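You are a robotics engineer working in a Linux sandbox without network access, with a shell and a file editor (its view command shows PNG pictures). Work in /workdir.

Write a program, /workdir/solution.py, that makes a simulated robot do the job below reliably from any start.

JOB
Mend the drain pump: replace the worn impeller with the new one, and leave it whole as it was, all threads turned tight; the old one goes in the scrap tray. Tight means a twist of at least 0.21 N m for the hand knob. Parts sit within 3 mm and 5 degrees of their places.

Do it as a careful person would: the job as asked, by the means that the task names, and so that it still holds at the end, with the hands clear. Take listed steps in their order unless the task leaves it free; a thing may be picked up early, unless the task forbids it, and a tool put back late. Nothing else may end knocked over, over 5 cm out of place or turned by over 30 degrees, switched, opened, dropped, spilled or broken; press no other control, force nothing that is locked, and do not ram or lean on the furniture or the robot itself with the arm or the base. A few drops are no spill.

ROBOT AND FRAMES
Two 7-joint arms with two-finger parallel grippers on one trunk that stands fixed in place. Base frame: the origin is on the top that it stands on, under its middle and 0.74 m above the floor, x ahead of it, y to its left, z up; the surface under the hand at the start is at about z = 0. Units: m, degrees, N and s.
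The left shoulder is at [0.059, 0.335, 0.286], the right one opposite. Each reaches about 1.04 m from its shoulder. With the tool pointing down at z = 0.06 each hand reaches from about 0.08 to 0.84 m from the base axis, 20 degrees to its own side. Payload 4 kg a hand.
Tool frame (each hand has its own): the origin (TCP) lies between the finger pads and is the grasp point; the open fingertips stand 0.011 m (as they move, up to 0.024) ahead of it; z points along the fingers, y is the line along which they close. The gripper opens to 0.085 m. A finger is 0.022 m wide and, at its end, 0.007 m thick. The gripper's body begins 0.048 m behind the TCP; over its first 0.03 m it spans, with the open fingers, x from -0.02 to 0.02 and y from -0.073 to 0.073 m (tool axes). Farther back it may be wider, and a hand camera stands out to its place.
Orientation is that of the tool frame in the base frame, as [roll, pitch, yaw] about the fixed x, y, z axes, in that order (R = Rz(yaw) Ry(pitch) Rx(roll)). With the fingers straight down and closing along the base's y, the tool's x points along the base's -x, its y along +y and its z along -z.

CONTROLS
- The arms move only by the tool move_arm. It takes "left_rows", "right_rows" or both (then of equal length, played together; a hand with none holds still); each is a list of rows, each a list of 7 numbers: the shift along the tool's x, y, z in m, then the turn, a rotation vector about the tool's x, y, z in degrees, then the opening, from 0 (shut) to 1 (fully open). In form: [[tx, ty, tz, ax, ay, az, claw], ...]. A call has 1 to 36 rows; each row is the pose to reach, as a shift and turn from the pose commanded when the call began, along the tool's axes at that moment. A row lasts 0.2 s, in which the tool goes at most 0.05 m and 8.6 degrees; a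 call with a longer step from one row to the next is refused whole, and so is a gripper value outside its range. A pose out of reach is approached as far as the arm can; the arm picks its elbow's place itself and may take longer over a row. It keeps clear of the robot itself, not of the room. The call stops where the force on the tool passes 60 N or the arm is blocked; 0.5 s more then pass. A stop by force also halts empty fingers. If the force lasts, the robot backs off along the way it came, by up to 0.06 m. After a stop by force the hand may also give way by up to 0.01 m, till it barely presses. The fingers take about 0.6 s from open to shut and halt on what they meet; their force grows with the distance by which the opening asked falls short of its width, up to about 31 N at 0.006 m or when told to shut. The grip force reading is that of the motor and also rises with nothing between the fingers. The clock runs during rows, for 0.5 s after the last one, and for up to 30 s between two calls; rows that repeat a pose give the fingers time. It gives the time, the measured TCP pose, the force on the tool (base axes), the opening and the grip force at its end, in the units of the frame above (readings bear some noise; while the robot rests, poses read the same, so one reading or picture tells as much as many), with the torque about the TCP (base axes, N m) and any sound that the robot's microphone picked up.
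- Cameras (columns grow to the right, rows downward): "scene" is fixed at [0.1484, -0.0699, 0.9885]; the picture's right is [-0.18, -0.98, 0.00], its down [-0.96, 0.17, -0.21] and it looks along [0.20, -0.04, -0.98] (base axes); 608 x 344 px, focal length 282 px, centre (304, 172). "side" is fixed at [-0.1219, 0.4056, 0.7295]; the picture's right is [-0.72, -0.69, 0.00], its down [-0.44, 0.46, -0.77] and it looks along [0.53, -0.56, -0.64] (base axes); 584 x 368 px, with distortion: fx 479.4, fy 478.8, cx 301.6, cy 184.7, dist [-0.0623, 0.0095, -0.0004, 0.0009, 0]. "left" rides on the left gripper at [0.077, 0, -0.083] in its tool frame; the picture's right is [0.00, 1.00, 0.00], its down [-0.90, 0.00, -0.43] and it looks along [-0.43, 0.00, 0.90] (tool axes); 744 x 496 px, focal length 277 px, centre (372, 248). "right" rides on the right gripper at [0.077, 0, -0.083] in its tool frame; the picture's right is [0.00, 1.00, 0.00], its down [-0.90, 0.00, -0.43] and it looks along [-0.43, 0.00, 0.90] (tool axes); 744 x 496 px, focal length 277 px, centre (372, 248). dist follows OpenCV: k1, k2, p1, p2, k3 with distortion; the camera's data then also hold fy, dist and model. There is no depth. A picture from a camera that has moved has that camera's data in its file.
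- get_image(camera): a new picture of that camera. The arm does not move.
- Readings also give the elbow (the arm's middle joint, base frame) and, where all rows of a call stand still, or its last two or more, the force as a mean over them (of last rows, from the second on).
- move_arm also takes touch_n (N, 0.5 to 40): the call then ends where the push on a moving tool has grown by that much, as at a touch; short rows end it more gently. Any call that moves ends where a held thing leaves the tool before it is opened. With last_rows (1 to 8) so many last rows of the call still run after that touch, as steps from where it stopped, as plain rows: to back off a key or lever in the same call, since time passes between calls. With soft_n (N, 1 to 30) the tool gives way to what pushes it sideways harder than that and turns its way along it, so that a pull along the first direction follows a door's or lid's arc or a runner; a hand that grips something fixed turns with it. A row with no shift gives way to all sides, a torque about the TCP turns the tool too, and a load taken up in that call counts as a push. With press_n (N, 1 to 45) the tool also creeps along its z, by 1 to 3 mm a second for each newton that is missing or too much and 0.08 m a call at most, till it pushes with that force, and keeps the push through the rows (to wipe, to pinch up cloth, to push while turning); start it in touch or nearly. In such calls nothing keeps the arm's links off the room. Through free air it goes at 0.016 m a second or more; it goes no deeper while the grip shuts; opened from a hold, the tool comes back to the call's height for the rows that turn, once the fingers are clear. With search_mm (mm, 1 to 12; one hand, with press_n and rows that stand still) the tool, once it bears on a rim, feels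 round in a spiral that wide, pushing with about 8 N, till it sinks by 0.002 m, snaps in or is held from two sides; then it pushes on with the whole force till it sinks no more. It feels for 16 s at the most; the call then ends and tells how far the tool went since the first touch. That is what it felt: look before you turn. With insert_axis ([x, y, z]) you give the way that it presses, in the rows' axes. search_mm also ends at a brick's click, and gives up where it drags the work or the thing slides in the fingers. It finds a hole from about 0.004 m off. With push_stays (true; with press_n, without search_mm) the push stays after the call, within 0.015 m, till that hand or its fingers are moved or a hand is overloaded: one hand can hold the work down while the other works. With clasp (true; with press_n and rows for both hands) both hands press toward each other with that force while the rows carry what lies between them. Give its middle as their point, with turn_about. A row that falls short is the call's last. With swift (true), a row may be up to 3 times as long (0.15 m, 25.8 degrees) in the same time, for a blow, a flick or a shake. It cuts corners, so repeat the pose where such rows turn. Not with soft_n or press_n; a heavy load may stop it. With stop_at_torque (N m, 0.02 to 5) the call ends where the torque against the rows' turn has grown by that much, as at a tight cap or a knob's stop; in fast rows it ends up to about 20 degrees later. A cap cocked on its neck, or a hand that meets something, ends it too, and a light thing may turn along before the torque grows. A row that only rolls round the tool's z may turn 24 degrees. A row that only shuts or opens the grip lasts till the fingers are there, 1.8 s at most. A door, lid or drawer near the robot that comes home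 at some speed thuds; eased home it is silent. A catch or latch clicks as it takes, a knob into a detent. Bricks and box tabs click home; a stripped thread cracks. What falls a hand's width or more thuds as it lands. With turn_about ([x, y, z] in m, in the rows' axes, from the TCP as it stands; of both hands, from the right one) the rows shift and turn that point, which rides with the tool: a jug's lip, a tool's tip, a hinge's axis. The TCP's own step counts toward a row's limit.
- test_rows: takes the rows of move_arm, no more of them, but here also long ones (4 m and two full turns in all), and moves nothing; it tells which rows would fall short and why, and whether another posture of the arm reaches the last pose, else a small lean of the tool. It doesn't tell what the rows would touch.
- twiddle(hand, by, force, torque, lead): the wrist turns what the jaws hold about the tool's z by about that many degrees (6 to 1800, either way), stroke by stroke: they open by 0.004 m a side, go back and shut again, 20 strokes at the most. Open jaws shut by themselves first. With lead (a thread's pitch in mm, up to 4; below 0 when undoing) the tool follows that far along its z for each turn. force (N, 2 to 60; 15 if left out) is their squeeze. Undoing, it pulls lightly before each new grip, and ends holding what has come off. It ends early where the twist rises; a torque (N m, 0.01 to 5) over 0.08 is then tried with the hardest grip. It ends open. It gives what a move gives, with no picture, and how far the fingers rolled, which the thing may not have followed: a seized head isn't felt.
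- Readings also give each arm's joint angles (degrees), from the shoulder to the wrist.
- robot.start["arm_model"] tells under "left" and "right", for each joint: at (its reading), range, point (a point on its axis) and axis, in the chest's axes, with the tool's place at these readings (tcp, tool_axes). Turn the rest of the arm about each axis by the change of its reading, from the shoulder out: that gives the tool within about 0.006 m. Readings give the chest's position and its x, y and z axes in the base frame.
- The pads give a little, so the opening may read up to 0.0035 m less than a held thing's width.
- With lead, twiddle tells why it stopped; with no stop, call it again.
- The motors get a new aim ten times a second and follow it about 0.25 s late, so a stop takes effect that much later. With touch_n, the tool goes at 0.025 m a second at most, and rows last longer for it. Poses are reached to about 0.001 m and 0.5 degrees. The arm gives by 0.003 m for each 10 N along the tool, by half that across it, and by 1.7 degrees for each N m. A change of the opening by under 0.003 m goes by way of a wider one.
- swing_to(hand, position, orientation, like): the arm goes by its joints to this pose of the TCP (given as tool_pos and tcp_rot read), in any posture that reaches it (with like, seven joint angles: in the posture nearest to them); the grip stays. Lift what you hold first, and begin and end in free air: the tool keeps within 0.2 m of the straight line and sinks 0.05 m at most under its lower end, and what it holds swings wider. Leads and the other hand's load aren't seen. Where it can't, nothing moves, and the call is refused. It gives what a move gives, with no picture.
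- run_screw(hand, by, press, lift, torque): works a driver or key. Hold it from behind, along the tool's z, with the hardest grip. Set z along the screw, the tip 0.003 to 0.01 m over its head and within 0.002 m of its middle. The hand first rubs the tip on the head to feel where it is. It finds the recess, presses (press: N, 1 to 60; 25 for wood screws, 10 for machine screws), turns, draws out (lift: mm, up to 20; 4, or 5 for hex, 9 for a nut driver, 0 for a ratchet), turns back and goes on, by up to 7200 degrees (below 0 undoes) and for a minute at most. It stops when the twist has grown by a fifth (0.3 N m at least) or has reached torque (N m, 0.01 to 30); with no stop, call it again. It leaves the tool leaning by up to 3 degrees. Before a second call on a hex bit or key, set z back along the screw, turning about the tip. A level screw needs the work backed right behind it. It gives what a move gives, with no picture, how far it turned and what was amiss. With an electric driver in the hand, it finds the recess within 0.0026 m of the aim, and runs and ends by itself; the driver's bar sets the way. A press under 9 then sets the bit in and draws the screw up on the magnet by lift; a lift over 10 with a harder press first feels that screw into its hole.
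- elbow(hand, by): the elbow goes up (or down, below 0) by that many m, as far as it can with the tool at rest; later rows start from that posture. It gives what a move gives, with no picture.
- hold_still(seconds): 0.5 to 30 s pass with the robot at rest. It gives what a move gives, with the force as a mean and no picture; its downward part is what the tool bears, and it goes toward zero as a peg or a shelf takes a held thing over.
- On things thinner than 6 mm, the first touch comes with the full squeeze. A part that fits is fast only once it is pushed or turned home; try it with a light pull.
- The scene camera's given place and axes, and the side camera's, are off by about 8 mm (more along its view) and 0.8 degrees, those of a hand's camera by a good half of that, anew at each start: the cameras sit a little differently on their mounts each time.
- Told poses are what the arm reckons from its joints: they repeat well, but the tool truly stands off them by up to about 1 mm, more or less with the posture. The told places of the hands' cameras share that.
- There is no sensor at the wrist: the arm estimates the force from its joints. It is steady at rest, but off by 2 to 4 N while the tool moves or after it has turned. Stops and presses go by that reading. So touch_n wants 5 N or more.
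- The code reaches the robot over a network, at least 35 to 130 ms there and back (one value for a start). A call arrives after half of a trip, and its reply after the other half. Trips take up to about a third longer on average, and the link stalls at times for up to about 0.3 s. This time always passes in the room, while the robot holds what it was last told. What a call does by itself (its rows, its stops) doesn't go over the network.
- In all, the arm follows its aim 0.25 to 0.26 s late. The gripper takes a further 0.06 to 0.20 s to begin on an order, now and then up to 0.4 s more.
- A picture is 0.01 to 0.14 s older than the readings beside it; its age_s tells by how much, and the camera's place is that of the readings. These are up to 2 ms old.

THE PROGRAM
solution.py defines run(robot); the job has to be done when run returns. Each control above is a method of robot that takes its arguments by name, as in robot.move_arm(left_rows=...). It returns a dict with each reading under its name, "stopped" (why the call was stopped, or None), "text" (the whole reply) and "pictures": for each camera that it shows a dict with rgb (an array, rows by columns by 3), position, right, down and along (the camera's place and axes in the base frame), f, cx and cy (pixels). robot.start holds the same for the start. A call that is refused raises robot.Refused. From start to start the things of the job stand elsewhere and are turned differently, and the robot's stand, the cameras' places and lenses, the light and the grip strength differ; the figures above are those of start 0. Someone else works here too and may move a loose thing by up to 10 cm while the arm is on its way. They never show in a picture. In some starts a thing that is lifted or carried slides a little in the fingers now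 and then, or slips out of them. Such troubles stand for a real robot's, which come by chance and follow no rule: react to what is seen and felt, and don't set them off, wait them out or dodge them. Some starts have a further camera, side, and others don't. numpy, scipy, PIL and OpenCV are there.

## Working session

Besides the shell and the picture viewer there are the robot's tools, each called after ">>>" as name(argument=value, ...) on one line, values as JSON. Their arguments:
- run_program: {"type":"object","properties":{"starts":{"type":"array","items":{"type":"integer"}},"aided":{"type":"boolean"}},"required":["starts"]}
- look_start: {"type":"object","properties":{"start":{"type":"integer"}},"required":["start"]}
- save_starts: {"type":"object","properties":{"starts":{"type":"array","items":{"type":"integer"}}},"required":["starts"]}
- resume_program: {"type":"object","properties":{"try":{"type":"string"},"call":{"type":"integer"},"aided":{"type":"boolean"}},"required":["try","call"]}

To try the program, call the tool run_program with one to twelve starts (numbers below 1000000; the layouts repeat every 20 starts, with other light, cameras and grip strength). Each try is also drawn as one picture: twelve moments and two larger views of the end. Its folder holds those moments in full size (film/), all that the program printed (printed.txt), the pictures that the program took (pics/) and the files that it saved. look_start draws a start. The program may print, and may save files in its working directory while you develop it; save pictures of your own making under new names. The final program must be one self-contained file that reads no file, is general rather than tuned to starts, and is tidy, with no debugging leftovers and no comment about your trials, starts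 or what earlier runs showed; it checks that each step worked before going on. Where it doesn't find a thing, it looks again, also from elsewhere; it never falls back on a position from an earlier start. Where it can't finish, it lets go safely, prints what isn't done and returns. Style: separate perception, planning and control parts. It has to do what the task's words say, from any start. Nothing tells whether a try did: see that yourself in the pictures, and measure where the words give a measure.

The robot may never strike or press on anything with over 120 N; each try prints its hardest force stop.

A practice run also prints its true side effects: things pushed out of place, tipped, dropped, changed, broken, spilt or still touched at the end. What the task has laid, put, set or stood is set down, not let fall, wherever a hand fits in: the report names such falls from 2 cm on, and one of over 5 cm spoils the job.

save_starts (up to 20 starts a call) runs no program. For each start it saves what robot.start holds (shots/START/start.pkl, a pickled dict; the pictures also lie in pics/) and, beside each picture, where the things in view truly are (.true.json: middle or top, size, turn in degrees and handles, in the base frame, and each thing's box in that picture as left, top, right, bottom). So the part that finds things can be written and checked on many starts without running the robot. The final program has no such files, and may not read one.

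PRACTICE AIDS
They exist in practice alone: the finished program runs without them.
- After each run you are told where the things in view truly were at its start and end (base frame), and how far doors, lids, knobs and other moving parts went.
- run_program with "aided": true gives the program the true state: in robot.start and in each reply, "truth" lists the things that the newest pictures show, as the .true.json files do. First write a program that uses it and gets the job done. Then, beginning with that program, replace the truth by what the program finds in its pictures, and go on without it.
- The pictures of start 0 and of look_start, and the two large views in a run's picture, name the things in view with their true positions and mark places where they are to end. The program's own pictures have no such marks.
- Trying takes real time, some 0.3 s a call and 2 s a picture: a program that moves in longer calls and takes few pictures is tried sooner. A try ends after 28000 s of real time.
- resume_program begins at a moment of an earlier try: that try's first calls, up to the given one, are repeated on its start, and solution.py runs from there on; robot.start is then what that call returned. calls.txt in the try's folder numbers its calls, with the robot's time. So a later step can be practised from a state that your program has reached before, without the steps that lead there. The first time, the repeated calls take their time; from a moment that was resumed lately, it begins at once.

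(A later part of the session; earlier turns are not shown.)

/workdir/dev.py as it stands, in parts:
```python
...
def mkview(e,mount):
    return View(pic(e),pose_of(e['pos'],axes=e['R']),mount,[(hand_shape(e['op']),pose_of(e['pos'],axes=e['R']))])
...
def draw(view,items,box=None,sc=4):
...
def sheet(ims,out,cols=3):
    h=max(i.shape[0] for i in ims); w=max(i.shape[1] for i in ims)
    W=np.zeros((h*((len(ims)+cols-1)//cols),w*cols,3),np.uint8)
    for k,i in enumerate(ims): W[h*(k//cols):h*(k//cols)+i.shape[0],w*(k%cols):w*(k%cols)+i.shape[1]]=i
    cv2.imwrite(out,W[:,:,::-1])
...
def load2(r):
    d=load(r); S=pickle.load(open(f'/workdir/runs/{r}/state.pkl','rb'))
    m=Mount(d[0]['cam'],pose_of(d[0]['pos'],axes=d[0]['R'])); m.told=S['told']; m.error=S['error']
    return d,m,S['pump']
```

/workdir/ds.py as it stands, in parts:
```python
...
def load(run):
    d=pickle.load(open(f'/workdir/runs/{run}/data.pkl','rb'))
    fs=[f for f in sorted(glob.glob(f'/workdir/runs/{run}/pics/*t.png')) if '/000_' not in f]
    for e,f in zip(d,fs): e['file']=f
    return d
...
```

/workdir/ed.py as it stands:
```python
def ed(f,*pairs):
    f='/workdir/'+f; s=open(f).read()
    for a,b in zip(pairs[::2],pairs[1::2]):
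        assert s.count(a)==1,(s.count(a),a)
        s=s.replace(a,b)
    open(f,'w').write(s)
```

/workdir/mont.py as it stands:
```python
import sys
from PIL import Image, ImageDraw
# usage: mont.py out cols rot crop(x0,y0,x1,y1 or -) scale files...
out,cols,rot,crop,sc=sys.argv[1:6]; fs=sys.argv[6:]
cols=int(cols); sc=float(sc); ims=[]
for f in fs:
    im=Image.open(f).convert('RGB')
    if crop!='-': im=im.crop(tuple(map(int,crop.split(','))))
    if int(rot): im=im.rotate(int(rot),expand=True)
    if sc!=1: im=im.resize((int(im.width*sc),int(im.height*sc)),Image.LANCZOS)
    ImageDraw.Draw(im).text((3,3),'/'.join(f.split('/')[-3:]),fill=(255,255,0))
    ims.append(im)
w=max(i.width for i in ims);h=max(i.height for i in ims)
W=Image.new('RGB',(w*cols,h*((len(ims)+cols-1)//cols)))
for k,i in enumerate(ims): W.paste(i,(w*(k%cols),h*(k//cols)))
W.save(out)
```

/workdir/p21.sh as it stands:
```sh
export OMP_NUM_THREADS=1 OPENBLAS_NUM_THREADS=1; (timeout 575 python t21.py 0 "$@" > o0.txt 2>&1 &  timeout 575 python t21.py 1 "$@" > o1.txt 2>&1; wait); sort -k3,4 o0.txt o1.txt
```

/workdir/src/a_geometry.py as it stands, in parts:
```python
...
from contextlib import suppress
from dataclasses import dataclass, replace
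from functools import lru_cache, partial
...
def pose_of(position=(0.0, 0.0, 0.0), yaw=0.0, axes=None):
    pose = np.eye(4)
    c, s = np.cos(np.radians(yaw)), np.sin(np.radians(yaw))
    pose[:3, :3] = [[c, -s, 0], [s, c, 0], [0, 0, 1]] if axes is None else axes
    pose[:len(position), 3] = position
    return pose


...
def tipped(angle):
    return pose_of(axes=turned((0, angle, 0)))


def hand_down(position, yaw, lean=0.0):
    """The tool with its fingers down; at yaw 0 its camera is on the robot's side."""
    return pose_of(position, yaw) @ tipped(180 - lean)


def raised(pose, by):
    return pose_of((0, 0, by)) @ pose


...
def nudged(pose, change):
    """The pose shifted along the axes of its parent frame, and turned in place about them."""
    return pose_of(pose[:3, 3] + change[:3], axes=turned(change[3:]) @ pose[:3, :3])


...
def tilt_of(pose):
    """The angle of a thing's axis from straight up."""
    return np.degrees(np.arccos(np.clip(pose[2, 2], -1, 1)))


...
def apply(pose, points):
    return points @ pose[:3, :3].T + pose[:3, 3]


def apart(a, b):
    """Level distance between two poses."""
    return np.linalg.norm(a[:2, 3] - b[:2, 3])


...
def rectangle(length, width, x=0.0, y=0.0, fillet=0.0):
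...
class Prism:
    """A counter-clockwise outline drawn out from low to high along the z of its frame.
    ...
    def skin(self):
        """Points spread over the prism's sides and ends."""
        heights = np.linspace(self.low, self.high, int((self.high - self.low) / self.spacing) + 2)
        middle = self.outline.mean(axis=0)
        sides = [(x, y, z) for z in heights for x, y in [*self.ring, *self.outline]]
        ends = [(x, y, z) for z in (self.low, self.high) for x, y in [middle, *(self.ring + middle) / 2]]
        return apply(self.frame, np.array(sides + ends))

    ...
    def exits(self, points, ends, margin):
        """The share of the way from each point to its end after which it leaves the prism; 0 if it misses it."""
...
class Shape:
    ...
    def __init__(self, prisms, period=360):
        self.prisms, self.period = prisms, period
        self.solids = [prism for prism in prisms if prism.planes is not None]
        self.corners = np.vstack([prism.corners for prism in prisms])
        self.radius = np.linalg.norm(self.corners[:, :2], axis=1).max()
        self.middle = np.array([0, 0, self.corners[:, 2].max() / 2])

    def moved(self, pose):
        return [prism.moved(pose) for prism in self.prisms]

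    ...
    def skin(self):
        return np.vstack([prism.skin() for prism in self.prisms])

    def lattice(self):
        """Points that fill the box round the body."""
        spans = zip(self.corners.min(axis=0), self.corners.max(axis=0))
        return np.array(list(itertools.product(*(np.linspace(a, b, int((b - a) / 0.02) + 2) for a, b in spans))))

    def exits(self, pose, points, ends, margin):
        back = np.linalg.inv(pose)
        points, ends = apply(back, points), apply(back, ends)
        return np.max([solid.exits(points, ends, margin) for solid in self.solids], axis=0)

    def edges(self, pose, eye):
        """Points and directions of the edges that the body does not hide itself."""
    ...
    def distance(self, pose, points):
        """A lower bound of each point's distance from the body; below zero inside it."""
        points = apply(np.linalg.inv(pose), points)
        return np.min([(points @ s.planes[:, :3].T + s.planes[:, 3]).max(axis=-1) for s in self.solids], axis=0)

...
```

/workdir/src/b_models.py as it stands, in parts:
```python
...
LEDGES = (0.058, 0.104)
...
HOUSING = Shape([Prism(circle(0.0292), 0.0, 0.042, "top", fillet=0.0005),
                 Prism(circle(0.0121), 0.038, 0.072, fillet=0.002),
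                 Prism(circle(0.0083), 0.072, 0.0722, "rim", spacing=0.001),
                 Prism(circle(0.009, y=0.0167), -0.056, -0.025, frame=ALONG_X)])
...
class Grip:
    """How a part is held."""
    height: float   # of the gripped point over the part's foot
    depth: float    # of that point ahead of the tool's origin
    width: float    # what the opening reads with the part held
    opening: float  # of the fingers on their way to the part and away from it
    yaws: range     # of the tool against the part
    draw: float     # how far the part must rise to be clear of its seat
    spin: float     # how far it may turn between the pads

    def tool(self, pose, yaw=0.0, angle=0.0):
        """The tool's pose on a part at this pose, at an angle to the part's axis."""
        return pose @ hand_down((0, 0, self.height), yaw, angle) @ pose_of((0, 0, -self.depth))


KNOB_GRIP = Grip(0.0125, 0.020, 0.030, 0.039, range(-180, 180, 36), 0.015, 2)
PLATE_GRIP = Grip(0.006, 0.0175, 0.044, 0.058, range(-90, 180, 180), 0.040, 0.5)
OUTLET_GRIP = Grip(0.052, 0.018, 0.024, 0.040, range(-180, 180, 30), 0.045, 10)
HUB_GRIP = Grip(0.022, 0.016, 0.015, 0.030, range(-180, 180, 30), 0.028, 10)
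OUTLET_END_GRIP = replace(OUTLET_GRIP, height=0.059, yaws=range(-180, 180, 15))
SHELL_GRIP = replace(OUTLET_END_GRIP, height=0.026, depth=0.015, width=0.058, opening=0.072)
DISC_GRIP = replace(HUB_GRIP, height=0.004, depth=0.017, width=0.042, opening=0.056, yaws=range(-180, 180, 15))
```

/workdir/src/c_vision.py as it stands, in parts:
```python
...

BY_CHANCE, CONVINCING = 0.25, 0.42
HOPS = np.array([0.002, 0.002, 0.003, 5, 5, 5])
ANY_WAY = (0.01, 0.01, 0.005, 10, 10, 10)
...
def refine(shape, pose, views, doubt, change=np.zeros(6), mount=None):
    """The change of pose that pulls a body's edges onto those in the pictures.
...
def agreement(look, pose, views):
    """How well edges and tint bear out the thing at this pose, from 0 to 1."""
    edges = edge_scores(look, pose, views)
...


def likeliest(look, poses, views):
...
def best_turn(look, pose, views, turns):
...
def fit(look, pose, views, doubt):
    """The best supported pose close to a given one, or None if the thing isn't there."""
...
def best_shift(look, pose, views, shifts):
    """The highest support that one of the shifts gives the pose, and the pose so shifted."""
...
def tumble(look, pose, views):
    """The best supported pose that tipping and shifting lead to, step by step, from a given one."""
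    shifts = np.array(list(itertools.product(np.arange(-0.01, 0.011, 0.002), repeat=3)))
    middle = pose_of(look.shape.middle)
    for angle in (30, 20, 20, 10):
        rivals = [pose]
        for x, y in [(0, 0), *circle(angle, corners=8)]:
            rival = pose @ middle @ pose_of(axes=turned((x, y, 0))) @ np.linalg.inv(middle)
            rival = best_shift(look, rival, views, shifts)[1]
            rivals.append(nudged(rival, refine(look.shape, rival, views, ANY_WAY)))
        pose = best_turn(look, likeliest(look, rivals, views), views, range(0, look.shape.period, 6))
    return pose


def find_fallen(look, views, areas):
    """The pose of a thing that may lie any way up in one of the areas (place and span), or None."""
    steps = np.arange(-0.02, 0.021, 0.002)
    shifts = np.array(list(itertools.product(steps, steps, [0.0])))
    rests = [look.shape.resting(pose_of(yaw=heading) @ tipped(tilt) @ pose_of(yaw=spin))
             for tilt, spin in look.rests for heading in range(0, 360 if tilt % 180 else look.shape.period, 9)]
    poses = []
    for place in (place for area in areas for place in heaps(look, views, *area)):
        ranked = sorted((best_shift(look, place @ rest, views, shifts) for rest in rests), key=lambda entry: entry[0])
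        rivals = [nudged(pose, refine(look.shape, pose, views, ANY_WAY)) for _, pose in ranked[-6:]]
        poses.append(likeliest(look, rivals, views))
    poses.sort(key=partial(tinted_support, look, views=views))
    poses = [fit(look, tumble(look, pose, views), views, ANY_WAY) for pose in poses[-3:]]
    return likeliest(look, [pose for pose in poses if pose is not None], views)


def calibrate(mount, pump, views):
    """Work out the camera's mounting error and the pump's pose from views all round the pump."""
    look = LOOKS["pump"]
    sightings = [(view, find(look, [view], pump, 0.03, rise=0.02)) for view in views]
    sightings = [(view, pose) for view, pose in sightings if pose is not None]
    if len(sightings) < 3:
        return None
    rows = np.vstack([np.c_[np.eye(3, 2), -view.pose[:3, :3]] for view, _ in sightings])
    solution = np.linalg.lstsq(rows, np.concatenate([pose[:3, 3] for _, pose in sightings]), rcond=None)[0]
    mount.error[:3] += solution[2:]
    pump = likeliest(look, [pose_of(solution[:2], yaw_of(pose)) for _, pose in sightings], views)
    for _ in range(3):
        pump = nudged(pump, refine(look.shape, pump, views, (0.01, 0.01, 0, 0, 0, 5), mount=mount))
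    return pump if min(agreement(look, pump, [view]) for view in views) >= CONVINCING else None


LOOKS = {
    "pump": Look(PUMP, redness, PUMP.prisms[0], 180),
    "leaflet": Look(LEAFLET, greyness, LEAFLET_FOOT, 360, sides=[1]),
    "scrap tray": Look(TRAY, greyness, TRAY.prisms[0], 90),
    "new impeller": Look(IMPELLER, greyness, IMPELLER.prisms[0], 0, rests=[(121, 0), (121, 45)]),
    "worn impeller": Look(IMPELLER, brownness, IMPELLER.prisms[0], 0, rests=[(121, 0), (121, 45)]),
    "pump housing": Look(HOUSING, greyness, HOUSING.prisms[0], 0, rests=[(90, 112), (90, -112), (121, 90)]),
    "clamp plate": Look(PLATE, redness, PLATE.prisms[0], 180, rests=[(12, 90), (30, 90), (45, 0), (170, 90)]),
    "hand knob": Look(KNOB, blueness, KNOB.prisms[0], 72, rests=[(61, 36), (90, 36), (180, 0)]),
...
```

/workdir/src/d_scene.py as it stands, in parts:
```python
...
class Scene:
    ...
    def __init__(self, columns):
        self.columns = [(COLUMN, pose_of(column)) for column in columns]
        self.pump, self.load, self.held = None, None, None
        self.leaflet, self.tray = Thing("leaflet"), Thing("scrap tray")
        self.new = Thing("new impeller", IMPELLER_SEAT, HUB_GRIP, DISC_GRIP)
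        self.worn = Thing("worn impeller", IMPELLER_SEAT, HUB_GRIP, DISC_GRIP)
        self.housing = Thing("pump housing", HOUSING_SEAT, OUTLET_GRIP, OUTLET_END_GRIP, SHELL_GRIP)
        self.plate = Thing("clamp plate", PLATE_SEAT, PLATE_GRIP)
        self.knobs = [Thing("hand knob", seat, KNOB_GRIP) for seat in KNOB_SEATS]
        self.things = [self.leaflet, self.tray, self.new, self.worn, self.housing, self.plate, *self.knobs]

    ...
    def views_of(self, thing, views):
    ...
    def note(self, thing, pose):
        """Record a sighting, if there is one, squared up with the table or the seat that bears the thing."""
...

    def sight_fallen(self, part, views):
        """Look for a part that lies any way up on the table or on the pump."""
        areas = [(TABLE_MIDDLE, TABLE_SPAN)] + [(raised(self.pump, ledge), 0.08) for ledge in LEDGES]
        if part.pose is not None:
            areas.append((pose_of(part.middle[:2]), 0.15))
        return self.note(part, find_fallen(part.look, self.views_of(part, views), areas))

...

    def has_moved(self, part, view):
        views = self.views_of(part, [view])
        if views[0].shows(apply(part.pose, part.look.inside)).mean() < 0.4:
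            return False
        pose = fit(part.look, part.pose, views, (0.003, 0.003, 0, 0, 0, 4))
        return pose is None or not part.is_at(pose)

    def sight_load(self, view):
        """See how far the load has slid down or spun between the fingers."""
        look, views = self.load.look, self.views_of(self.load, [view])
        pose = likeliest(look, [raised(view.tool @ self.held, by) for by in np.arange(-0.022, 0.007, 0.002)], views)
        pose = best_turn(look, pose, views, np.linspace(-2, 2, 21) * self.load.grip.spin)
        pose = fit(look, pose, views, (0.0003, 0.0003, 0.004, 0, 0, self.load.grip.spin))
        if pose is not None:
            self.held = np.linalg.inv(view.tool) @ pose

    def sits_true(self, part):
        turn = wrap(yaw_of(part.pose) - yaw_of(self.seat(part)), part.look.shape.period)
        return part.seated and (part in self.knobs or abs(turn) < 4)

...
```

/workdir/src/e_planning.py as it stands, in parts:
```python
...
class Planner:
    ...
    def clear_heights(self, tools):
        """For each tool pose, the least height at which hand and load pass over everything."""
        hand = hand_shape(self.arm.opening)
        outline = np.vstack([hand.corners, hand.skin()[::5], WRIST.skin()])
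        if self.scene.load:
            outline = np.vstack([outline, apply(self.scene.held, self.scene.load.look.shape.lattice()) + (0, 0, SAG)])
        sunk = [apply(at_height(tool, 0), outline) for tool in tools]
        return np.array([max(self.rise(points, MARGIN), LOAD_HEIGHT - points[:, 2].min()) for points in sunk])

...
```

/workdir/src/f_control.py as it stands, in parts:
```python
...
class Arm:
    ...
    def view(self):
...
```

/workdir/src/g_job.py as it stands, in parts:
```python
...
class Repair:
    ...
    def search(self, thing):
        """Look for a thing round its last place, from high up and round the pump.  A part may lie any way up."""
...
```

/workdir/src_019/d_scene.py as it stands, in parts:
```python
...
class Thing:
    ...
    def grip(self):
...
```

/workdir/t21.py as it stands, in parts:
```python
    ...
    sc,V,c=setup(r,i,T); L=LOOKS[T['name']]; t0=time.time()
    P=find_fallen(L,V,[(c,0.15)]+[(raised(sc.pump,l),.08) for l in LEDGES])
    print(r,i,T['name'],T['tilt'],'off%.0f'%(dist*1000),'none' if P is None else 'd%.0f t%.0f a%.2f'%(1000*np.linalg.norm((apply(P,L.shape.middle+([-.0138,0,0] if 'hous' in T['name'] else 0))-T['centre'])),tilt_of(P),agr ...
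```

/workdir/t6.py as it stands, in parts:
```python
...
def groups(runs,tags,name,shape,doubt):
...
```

```bash
cd /workdir && python - <<'E'
from ed import ed
ed('src/a_geometry.py',
'''        self.middle = np.array([0, 0, self.corners[:, 2].max() / 2])
''','''        self.middle = np.array([0, 0, self.corners[:, 2].max() / 2])
        low, high = self.corners.min(axis=0), self.corners.max(axis=0)
        self.box = Prism(rectangle(*(high - low)[:2], *(high + low)[:2] / 2), low[2], high[2], spacing=0.02)
''',
'''    def lattice(self):
        """Points that fill the box round the body."""
        spans = zip(self.corners.min(axis=0), self.corners.max(axis=0))
        return np.array(list(itertools.product(*(np.linspace(a, b, int((b - a) / 0.02) + 2) for a, b in spans))))

''','',
'''        points, ends = apply(back, points), apply(back, ends)
''','''        points, ends = apply(back, points), apply(back, ends)
        if not self.box.exits(points, ends, margin).any():
            return np.zeros(len(points))
''')
ed('src/b_models.py',
'''    spin: float     # how far it may turn between the pads
''','''    spin: float     # how far it may turn between the pads
    frame: np.ndarray = field(default_factory=pose_of)  # in which height and yaws are meant
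''',
'return pose @ hand_down((0, 0, self.height)','return pose @ self.frame @ hand_down((0, 0, self.height)',
'''yaws=range(-180, 180, 15))

''','''yaws=range(-180, 180, 15))
RIB_GRIPS = [replace(PLATE_GRIP, height=0.0205, depth=0.015, width=0.016, opening=0.030,
                     frame=pose_of((0, 0, 0.008), yaw) @ tipped(90)) for yaw in (0, 180)]

''')
ed('src/a_geometry.py','import dataclass, replace','import dataclass, field, replace')
ed('src/c_vision.py',
'range(0, look.shape.period, 6))','range(0, look.shape.period, 9))',
'''def find_fallen(look, views, areas):
    """The pose of a thing that may lie any way up in one of the areas (place and span), or None."""
''','''def has_room(look, pose, view):
    corners = apply(pose, look.shape.corners)
    return all(shape.distance(place, corners).min() > -0.005 for shape, place in view.screens)


def find_fallen(look, views, areas, guesses):
    """The pose of a thing that lies as guessed or any way up in one of the areas (place and span), or None."""
''',
'''look.shape.period, 9)]
    poses = []
''','''look.shape.period, 12)]
    poses = [nudged(pose, refine(look.shape, pose, views, ANY_WAY)) for pose in guesses]
''',
'''    return likeliest(look, [pose for pose in poses if pose is not None], views)
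''','''    return likeliest(look, [pose for pose in poses if pose is not None and has_room(look, pose, views[0])], views)


def find_held(look, pose, views, spin):
    """The pose of a thing in the fingers that may have slid down from a given one, or spun; None if not seen."""
    pose = best_shift(look, pose, views, np.outer(np.arange(-0.024, 0.007, 0.002), (0, 0, 1)))[1]
    pose = best_turn(look, pose, views, np.linspace(-2, 2, 21) * spin)
    return fit(look, pose, views, (0.0003, 0.0003, 0.004, 0, 0, spin))
''',
'rests=[(12, 90), (30, 90), (45, 0), (170, 90)]','rests=[(12, 90), (30, 90), (45, 0), (80, 0), (170, 90)]')
ed('src/e_planning.py','shape.lattice()','shape.box.skin()')
s=open('src/d_scene.py').read()
a=s.index('    def sight_fallen('); b=s.index('    def has_moved')
s=s[:a]+'''    def sight_fallen(self, part, views, around, span):
        """Look for a part that lies any way up within span of a place, on the table or on the pump."""
        around = pose_of(around[:2])
        ledges = LEDGES if apart(around, self.pump) < span + 0.06 else ()
        areas = [(around, span)] + [(raised(self.pump, ledge), 0.08) for ledge in ledges]
        guesses = [] if part.pose is None else [part.pose]
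        return self.note(part, find_fallen(part.look, self.views_of(part, views), areas, guesses))

'''+s[b:]
open('src/d_scene.py','w').write(s)
ed('src/d_scene.py','PLATE_SEAT, PLATE_GRIP)','PLATE_SEAT, PLATE_GRIP, *RIB_GRIPS)')
ed('t21.py',"for l in LEDGES])","for l in LEDGES],[])")
E
(bash p21.sh 020)
```

```text
020_start0 35 clamp plate 15 off3 d1 t15 a0.83 82s
020_start10 75 clamp plate 67 off0 d1 t66 a0.77 93s
020_start0 28 hand knob 90 off1 d1 t91 a0.76 20s
020_start12 118 hand knob 60 off6 d0 t60 a0.83 18s
020_start12 16 hand knob 180 off5 d1 t178 a0.83 9s
020_start12 25 hand knob 90 off1 d0 t90 a0.77 7s
020_start123 64 hand knob 90 off120 d2 t91 a0.73 7s
020_start123 71 hand knob 60 off2 d2 t60 a0.80 21s
020_start7 70 hand knob 90 off3 d1 t92 a0.78 15s
020_start7 86 hand knob 60 off2 d1 t61 a0.83 23s
020_start9 46 hand knob 90 off2 d1 t92 a0.68 6s
020_start4 56 pump housing 90 off12 d1 t90 a0.64 119s
020_start6 41 pump housing 121 off14 d1 t121 a0.80 87s
020_start6 70 pump housing 90 off13 d1 t91 a0.71 100s
020_start7 24 pump housing 90 off34 d1 t89 a0.78 89s
020_start9 57 pump housing 121 off11 d1 t121 a0.73 86s
020_start9 66 pump housing 90 off14 d1 t90 a0.69 58s
020_start11 31 worn impeller 121 off0 d1 t121 a0.74 51s
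020_start2 28 worn impeller 121 off1 d1 t121 a0.65 60s
```

```bash
cd /workdir && bash p21.sh 014,016
```

```text
014_start5 36 clamp plate 38 off6 d1 t38 a0.78 51s
016_start10 18 clamp plate 165 off12 d1 t165 a0.84 37s
016_start12 18 clamp plate 11 off3 d1 t11 a0.80 71s
016_start13 73 clamp plate 90 off2 d1 t90 a0.81 50s
014_start1 72 hand knob 180 off1 d2 t178 a0.56 18s
016_start0 15 hand knob 90 off2 d1 t91 a0.78 5s
016_start11 10 hand knob 180 off0 d1 t177 a0.80 6s
016_start11 16 hand knob 90 off6 d1 t90 a0.72 17s
016_start9 14 hand knob 180 off4 d1 t177 a0.75 17s
016_start9 20 hand knob 90 off9 d1 t90 a0.79 10s
016_start10 29 pump housing 80 off13 d1 t80 a0.74 77s
016_start10 43 pump housing 90 off12 d1 t90 a0.80 51s
016_start4 54 pump housing 120 off11 d1 t120 a0.71 62s
016_start6 51 pump housing 90 off12 d1 t90 a0.66 74s
016_start7 68 pump housing 22 off8 d1 t23 a0.81 104s
016_start9 79 pump housing 36 off9 none 98s
014_start8 35 worn impeller 82 off23 none 40s
016_start12 31 worn impeller 121 off1 d0 t121 a0.75 43s
016_start2 26 worn impeller 121 off1 d1 t121 a0.58 42s
```

```bash
cd /workdir && grep -H "sight_load" runs/01[578]*/log.txt runs/020*/log.txt | python -c "
import sys,re,collections,numpy as np
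D=collections.defaultdict(list)
for l in sys.stdin:
    m=re.search(r'sight_load (\w+ \w+) .* a(\d\.\d\d) pic',l)
    if m:
        D[m[1]].append(float(m[2]))
        if float(m[2])<0.52: print(l.strip()[5:150])
for k,v in D.items(): print(k,len(v),np.percentile(v,[1,5,25,50,95]))
"; python ds.py 020_start12 31 32 41 2>&1 | tail -3; cat ds.py
```

```text
017_start121/log.txt: 483.1    sight_load pump housing (324.8 99.6 114.6 y0.0 t0)  a0.02 pic 35 0.3s
018_start127/log.txt: 501.7    sight_load pump housing (324.9 100.5 115.3 y0.3 t0)  a0.05 pic 35 0.3s
018_start127/log.txt: 506.9    sight_load pump housing (324.7 101.2 97.7 y0.3 t0)  a0.13 pic 36 0.3s
018_start127/log.txt: 520.1    sight_load pump housing (321.1 100.5 63.0 y-0.2 t0)  a0.49 pic 37 0.4s
018_start127/log.txt: 532.2    sight_load pump housing (399.7 -50.5 36.8 y-0.2 t0)  a0.41 pic 39 0.3s
018_start127/log.txt: 539.4    sight_load pump housing (399.9 -50.0 -1.0 y-0.3 t0)  a0.48 pic 40 0.3s
020_start12/log.txt: 436.2    sight_load hand knob (338.0 -61.3 61.5 y6.0 t95) err(-13.0 -0.3 18.5 y4) tilt 93 a0.00 pic 18 0.2s
020_start12/log.txt: 443.5    sight_load hand knob (338.5 -60.6 18.8 y6.0 t95) err(-12.5 -0.6 18.8 y4) tilt 93 a0.00 pic 19 0.2s
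020_start12/log.txt: 568.8    sight_load pump housing (259.6 260.1 45.7 y-0.2 t0) err(-8.2 0.1 35.7 y-0) tilt 22 a0.06 pic 31 0.5s
020_start12/log.txt: 576.8    sight_load pump housing (258.0 258.7 22.8 y-0.2 t0) err(-3.8 -0.3 29.8 y-0) tilt 13 a0.19 pic 32 0.4s
020_start12/log.txt: 587.3    sight_load pump housing (258.6 258.5 45.0 y-0.2 t0) err(-3.2 -0.5 30.0 y-0) tilt 13 a0.12 pic 34 0.3s
020_start12/log.txt: 594.1    sight_load pump housing (260.4 260.6 22.9 y-0.2 t0) err(-3.4 -0.4 29.9 y-0) tilt 13 a0.20 pic 35 0.3s
020_start12/log.txt: 604.8    sight_load pump housing (260.3 260.1 45.3 y-0.2 t0) err(-2.5 -0.9 30.3 y-0) tilt 13 a0.15 pic 37 0.4s
020_start12/log.txt: 610.3    sight_load pump housing (260.3 260.4 22.9 y-0.2 t0) err(-2.5 -0.6 29.9 y-0) tilt 13 a0.20 pic 38 0.4s
020_start12/log.txt: 620.8    sight_load pump housing (260.0 260.3 44.8 y-0.2 t0) err(-2.7 -0.1 28.8 y-6) tilt 13 a0.15 pic 40 0.4s
020_start12/log.txt: 626.5    sight_load pump housing (260.6 260.7 3.7 y6.3 t0) err(-2.1 0.3 9.7 y0) tilt 12 a0.42 pic 41 0.3s
020_start12/log.txt: 636.8    sight_load pump housing (260.0 259.8 45.5 y6.3 t0) err(-2.7 0.4 9.5 y0) tilt 12 a0.37 pic 43 0.4s
020_start12/log.txt: 644.3    sight_load pump housing (260.4 260.4 -0.2 y7.6 t0) err(-1.4 -0.0 5.8 y2) tilt 11 a0.46 pic 44 0.5s
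020_start123/log.txt:1024.7    sight_load hand knob (210.6 69.8 0.6 y12.0 t0) err(0.6 -0.2 0.6 y-5) tilt 1 a0.29 pic 74 0.2s
020_start7/log.txt:1114.1    sight_load hand knob (198.7 170.6 55.4 y2.3 t65) err(-13.3 -0.4 19.4 y-23) tilt 64 a0.27 pic 79 0.3s
020_start7/log.txt:1121.3    sight_load hand knob (198.9 169.6 9.7 y2.2 t65) err(-13.1 -0.4 19.7 y-23) tilt 64 a0.21 pic 80 0.2s
020_start7/log.txt:1204.4    sight_load hand knob (209.4 169.9 0.3 y75.0 t0) err(-1.6 -0.1 0.3 y-2) tilt 1 a0.06 pic 89 0.2s
020_start9/log.txt: 718.4    sight_load hand knob (199.5 179.8 4.9 y156.2 t0) err(0.5 -5.2 13.9 y-9) tilt 46 a0.03 pic 40 0.4s
hand knob 353 [0.138 0.75  0.82  0.86  0.91 ]
clamp plate 173 [0.6492 0.736  0.79   0.82   0.89  ]
pump housing 195 [0.0594 0.319  0.71   0.76   0.843 ]
worn impeller 92 [0.6155 0.671  0.71   0.74   0.8045]
new impeller 88 [0.6135 0.6335 0.69   0.72   0.77  ]
/workdir/runs/020_start12/pics/326_right.png /workdir/runs/020_start12/pics/334_right.png /workdir/runs/020_start12/pics/366_right.png
import pickle,glob,numpy as np,cv2
def load(run):
    d=pickle.load(open(f'/workdir/runs/{run}/data.pkl','rb'))
    fs=[f for f in sorted(glob.glob(f'/workdir/runs/{run}/pics/*t.png')) if '/000_' not in f]
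    for e,f in zip(d,fs): e['file']=f
    return d
def pic(e):
    p=dict(e['cam']); p['rgb']=cv2.imread(e['file'])[:,:,::-1].copy(); return p
RUNS=['007_start%d'%i for i in (1,4,5,6,7,8,9,10,11,12,13,27)]
R8=['008_start%d'%i for i in (0,1,2,3,4,5,8,10,13,15,17,19)]
if __name__=='__main__':
    import sys
    d=load(sys.argv[1]); print(' '.join(d[int(i)]['file'] for i in sys.argv[2:]))
```

```bash
cd /workdir && python mont.py v/m1.png 4 0 222,100,522,400 1.2 $(python ds.py 020_start12 31 32 41) $(python ds.py 018_start127 35 39) $(python ds.py 017_start121 35 36) $(python ds.py 020_start123 74); grep -E "sight_load|Setback|lower|wiggle" runs/017_start121/log.txt | awk '$1>480 && $1<510'
```

```text
 483.1    sight_load pump housing (324.8 99.6 114.6 y0.0 t0)  a0.02 pic 35 0.3s
 492.3    sight_load pump housing (325.6 100.0 66.7 y0.9 t0)  a0.54 pic 36 0.3s
 492.3    lower 8.7 pic 36 0.9s
 495.5       wiggle_in 5 [323.4  99.6 141. ] [179.9, 0.3, 179.9] F [-0.1, -0.1, 0.5] op 0.0241 q7 100.0 the right tool went since the first touch: [-0.0029, -0.0009, -0.0055] stopped in row 5 (right hand): it sank and bears again, or is held from two sides; the commanded pose is now t
 495.5    sight_load pump housing (325.1 99.7 59.9 y0.9 t0)  a0.85 pic 37 0.3s
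```

View /workdir/v/m1.png

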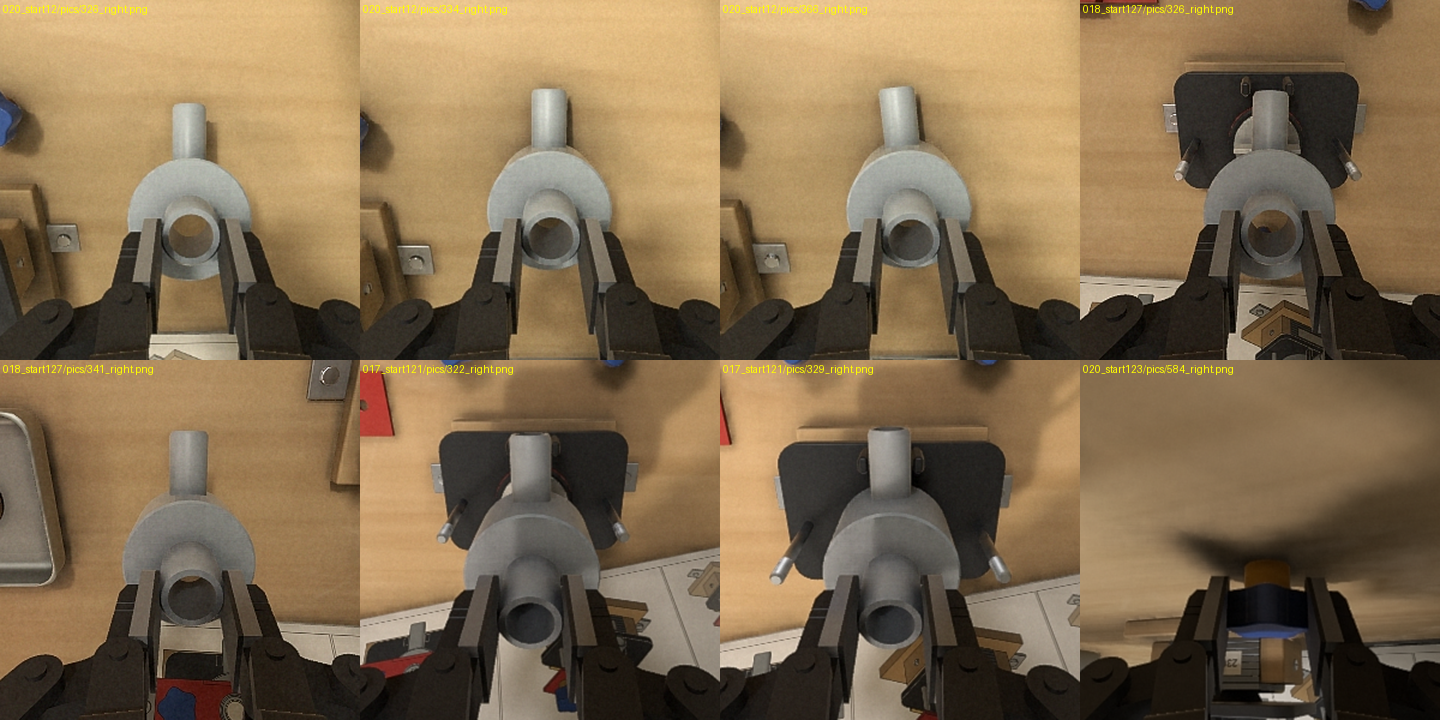

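```bash
cd /workdir && python - <<'E'
from ed import ed
s=open('src/c_vision.py').read()
a=s.index('def find_held('); b=s.index('def calibrate(')
s=s[:a]+'''def find_held(look, pose, views, tips, spin):
    """The pose of a thing that may have slid down, swung about the fingertips or spun from a given one, or None."""
    sightings = []
    for swings in ([0], range(-30, 31, 2)):
        motions = [tips @ tipped(swing) @ np.linalg.inv(tips) for swing in swings]
        slid = [best_shift(look, motion @ pose, views, np.outer(SLIDES, motion[:3, 2]))[1] for motion in motions]
        spun = best_turn(look, likeliest(look, slid, views), views, np.linspace(-2, 2, 21) * spin)
        sighting = fit(look, spun, views, (0.0003, 0.0003, 0.004, 0, 0, spin))
        if sighting is not None:
            sightings.append(sighting)
            if agreement(look, sighting, views) >= CERTAIN:
                break
    return likeliest(look, sightings, views)


'''+s[b:]
open('src/c_vision.py','w').write(s)
ed('src/c_vision.py','BY_CHANCE, CONVINCING = 0.25, 0.42\n','BY_CHANCE, CONVINCING, CERTAIN = 0.25, 0.42, 0.58\nSLIDES = np.arange(-0.024, 0.011, 0.001)\n')
s=open('src/d_scene.py').read()
a=s.index('    def sight_load('); b=s.index('    def sits_true')
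s=s[:a]+'''    def sight_load(self, view):
        """See how the load has moved between the fingers."""
        part, tips = self.load, view.tool @ pose_of((0, 0, self.load.grip.depth))
        pose = find_held(part.look, view.tool @ self.held, self.views_of(part, [view]), tips, part.grip.spin)
        if pose is not None:
            self.held = np.linalg.inv(view.tool) @ pose

'''+s[b:]
open('src/d_scene.py','w').write(s)
E
cat > t23.py <<'E'
from dev import *
import time
ims=[]
for r,idx in (('020_start12',(31,32,34,41,44)),('018_start127',(35,36,37,39)),('017_start121',(35,36,37))):
    d,m,pump=load2(r); held=np.linalg.inv(OUTLET_GRIP.tool(np.eye(4))); L=LOOKS['pump housing']
    for i in idx:
        v=mkview(d[i],m); t0=time.time()
        P=find_held(L,v.tool@held,[v],v.tool@pose_of((0,0,OUTLET_GRIP.depth)),10)
        if P is not None: held=np.linalg.inv(v.tool)@P
        P=v.tool@held
        T=[(t['centre'],t['tilt'],t['foot_top_z']) for t in d[i]['truth'] or [] if t['name']=='pump housing']
        print(r,i,P[:3,3]*1000,'t%.1f a%.2f low %.1f'%(tilt_of(P),agreement(L,P,[v]),1000*apply(P,HOUSING.corners)[:,2].min()),apply(P,np.array([-.0138,0,.036]))*1000,T,'%.1fs'%(time.time()-t0))
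        ims.append(draw(v,[(HOUSING,P)],sc=300))
sheet(ims,'v/m1.png',6)
E
python t23.py
```

```text
020_start12 31 [277.39 260.01  23.1 ] t14.1 a0.51 low 16.0 [255.24 260.42  54.66] [([0.254, 0.26, 0.06], 22, [0.01, 0.11])] 0.4s
020_start12 32 [270.1  258.2   -3.81] t9.7 a0.59 low -8.7 [250.45 258.98  29.35] [([0.248, 0.259, 0.038], 13, [-0.007, 0.083])] 0.4s
020_start12 34 [268.03 257.86  22.28] t7.7 a0.56 low 18.3 [249.55 258.76  56.1 ] [([0.248, 0.259, 0.06], 13, [0.015, 0.105])] 0.4s
020_start12 41 [269.7  260.16   0.83] t8.0 a0.62 low -3.2 [251.1  259.07  34.58] [([0.249, 0.259, 0.038], 12, [-0.006, 0.083])] 0.1s
020_start12 44 [269.21 259.92   0.75] t8.0 a0.64 low -3.3 [250.62 258.59  34.5 ] [([0.248, 0.259, 0.038], 11, [-0.006, 0.082])] 0.1s
018_start127 35 [342.83 100.62  94.37] t13.9 a0.59 low 87.4 [320.79 100.84 126.  ] [] 0.4s
018_start127 36 [342.51 101.25  73.13] t13.9 a0.57 low 66.1 [320.47 101.57 104.76] [] 0.4s
018_start127 37 [327.66 100.46  59.82] t5.8 a0.65 low 56.9 [310.29 100.67  94.24] [] 0.4s
018_start127 39 [406.22 -50.53  37.36] t5.8 a0.54 low 34.4 [388.85 -50.27  71.78] [] 0.4s
017_start121 35 [331.66  99.59 105.26] t6.0 a0.70 low 102.2 [314.18  99.48 139.62] [] 0.4s
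017_start121 36 [331.97 100.2   67.08] t6.0 a0.61 low 64.0 [314.48  99.92 101.44] [] 0.1s
017_start121 37 [330.11  99.87  61.7 ] t6.3 a0.60 low 58.5 [312.45  99.44  95.97] [] 0.1s
```

View /workdir/v/m1.png

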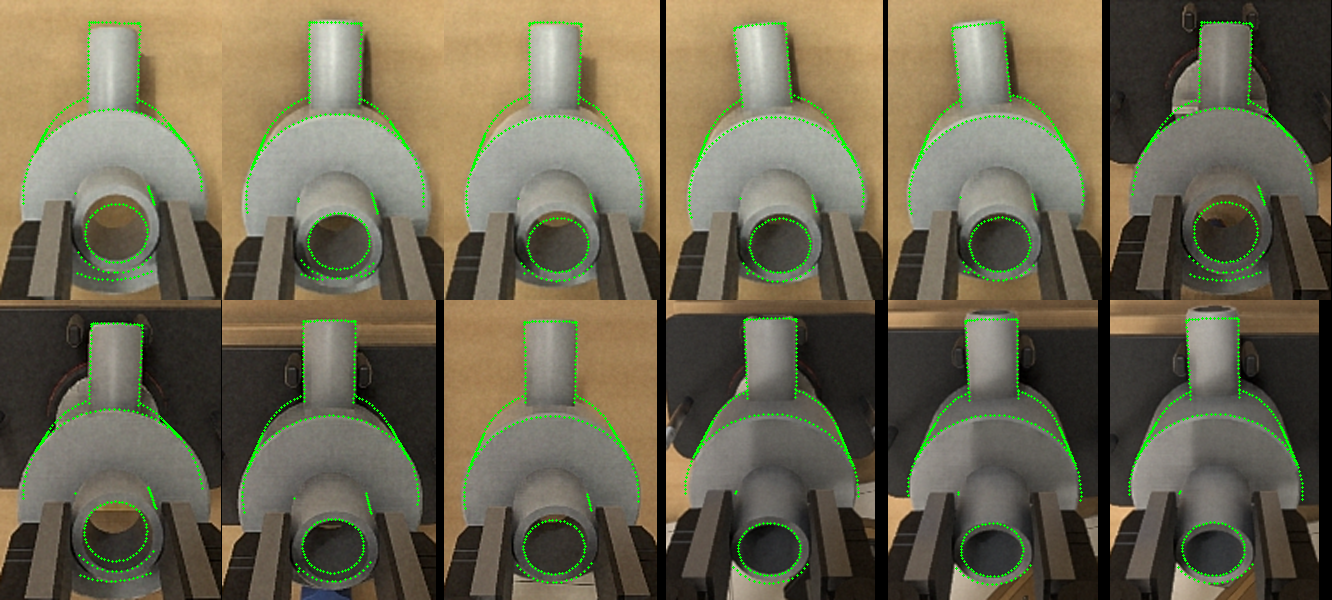

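```bash
cd /workdir && python - <<'E'
from ed import ed
s=open('src/c_vision.py').read()
a=s.index('def find_held('); b=s.index('def calibrate(')
s=s[:a]+'''def find_held(look, pose, views, tips, spin):
    """The pose of a thing that may have slid, spun or swung about the fingertips from a given one, or None."""
    best, to_beat = None, 0.0
    for swings, sideways in (([0], [0]), (range(-30, 31, 2), np.arange(-0.005, 0.006, 0.001))):
        slides = np.array(list(itertools.product(sideways, [0], np.arange(-0.010, 0.025, 0.001))))
        frames = [tips @ tipped(swing) for swing in swings]
        slid = [best_shift(look, frame @ np.linalg.inv(tips) @ pose, views, slides @ frame[:3, :3].T) for frame in frames]
        spun = best_turn(look, max(slid, key=lambda entry: entry[0])[1], views, np.linspace(-2, 2, 21) * spin)
        sighting = fit(look, spun, views, (0.0003, 0.0003, 0.004, 0, 0, spin))
        if sighting is not None and agreement(look, sighting, views) > to_beat:
            best, to_beat = sighting, agreement(look, sighting, views) + 0.1
    return best


'''+s[b:]
open('src/c_vision.py','w').write(s)
ed('src/c_vision.py','BY_CHANCE, CONVINCING, CERTAIN = 0.25, 0.42, 0.58\nSLIDES = np.arange(-0.024, 0.011, 0.001)\n','BY_CHANCE, CONVINCING = 0.25, 0.42\n')
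E
python t23.py
cat > t24.py <<'E'
from dev import *
import re,os,collections
G={'hand knob':KNOB_GRIP,'clamp plate':PLATE_GRIP,'pump housing':OUTLET_GRIP,'worn impeller':HUB_GRIP,'new impeller':HUB_GRIP}
n=0
for r in [r for r in sorted(os.listdir('runs')) if r[:3] in ('017','018')][int(sys.argv[1])::2]:
    try: d,m,pump=load2(r)
    except KeyError: continue
    for l in open(f'runs/{r}/log.txt'):
        k=re.search(r'sight_load (\w+ \w+) \((\S+) (\S+) (\S+) y(\S+) t0\).* a(\d\.\d\d) pic (\d+)',l)
        if not k: continue
        v=mkview(d[int(k[7])],m); L=LOOKS[k[1]]; g=G[k[1]]; P0=pose_of(np.array(k.groups()[1:4],float)/1000,float(k[5]))
        P=find_held(L,P0,[v],v.tool@pose_of((0,0,g.depth)),g.spin); n+=1
        if P is None or tilt_of(P)>1 or np.linalg.norm((P-P0)[:3,3])>.0015: print(r,k[7],k[1],k[6],None if P is None else ((P-P0)[:3,3]*1000,'t%.0f a%.2f'%(tilt_of(P),agreement(L,P,[v]))),flush=True)
print(n)
E
export OMP_NUM_THREADS=1; (timeout 540 python t24.py 0 > o0.txt 2>&1 & timeout 540 python t24.py 1 > o1.txt 2>&1; wait); cat o0.txt o1.txt
```

```text
020_start12 31 [280.16 259.97  29.28] t20.1 a0.77 low 17.3 [254.83 260.41  58.35] [([0.254, 0.26, 0.06], 22, [0.01, 0.11])] 0.5s
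020_start12 32 [269.69 258.58   6.63] t13.7 a0.79 low -0.3 [247.75 259.14  38.33] [([0.248, 0.259, 0.038], 13, [-0.007, 0.083])] 0.4s
020_start12 34 [270.47 258.35  28.62] t13.7 a0.74 low 21.7 [248.54 258.89  60.32] [([0.248, 0.259, 0.06], 13, [0.015, 0.105])] 0.5s
020_start12 41 [270.18 260.54   6.57] t12.0 a0.79 low 0.5 [249.26 259.15  38.92] [([0.249, 0.259, 0.038], 12, [-0.006, 0.083])] 0.5s
020_start12 44 [269.32 260.03   6.93] t12.0 a0.71 low 0.9 [248.41 258.5   39.28] [([0.248, 0.259, 0.038], 11, [-0.006, 0.082])] 0.5s
018_start127 35 [343.8  100.77 103.89] t19.9 a0.73 low 92.1 [318.58 100.78 133.05] [] 0.4s
018_start127 36 [343.09 101.53  86.83] t19.9 a0.65 low 75.0 [317.87 101.46 115.99] [] 0.5s
018_start127 37 [328.15 100.41  68.63] t9.8 a0.84 low 63.7 [308.42 100.62 101.76] [] 0.6s
018_start127 39 [406.73 -50.59  42.54] t9.8 a0.69 low 37.6 [387.01 -50.38  75.67] [] 0.4s
017_start121 35 [331.4   99.71 102.3 ] t4.0 a0.80 low 100.3 [315.12  99.55 137.25] [] 0.4s
017_start121 36 [327.81 100.16  64.25] t0.0 a0.86 low 64.2 [314.01  99.94 100.25] [] 0.4s
017_start121 37 [325.79  99.78  59.06] t0.3 a0.84 low 58.9 [311.81  99.45  94.99] [] 0.4s
017_start112 40 clamp plate 0.57 (array([-0.03, -1.82, -1.03]), 't0 a0.83')
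242
017_start121 35 pump housing 0.02 (array([  6.59,   0.16, -12.27]), 't4 a0.80')
017_start121 36 pump housing 0.54 (array([ 2.28,  0.16, -2.51]), 't0 a0.86')
018_start127 35 pump housing 0.05 (array([ 18.93,   0.2 , -11.26]), 't20 a0.73')
018_start127 36 pump housing 0.13 (array([ 16.94,   0.14, -12.13]), 't18 a0.70')
018_start127 37 pump housing 0.49 (array([ 6.82, -0.09,  6.38]), 't10 a0.82')
018_start127 39 pump housing 0.41 (array([ 7.38, -0.07,  5.52]), 't10 a0.66')
018_start127 40 pump housing 0.48 (array([ 5.35, -0.24,  4.35]), 't8 a0.68')
226
```

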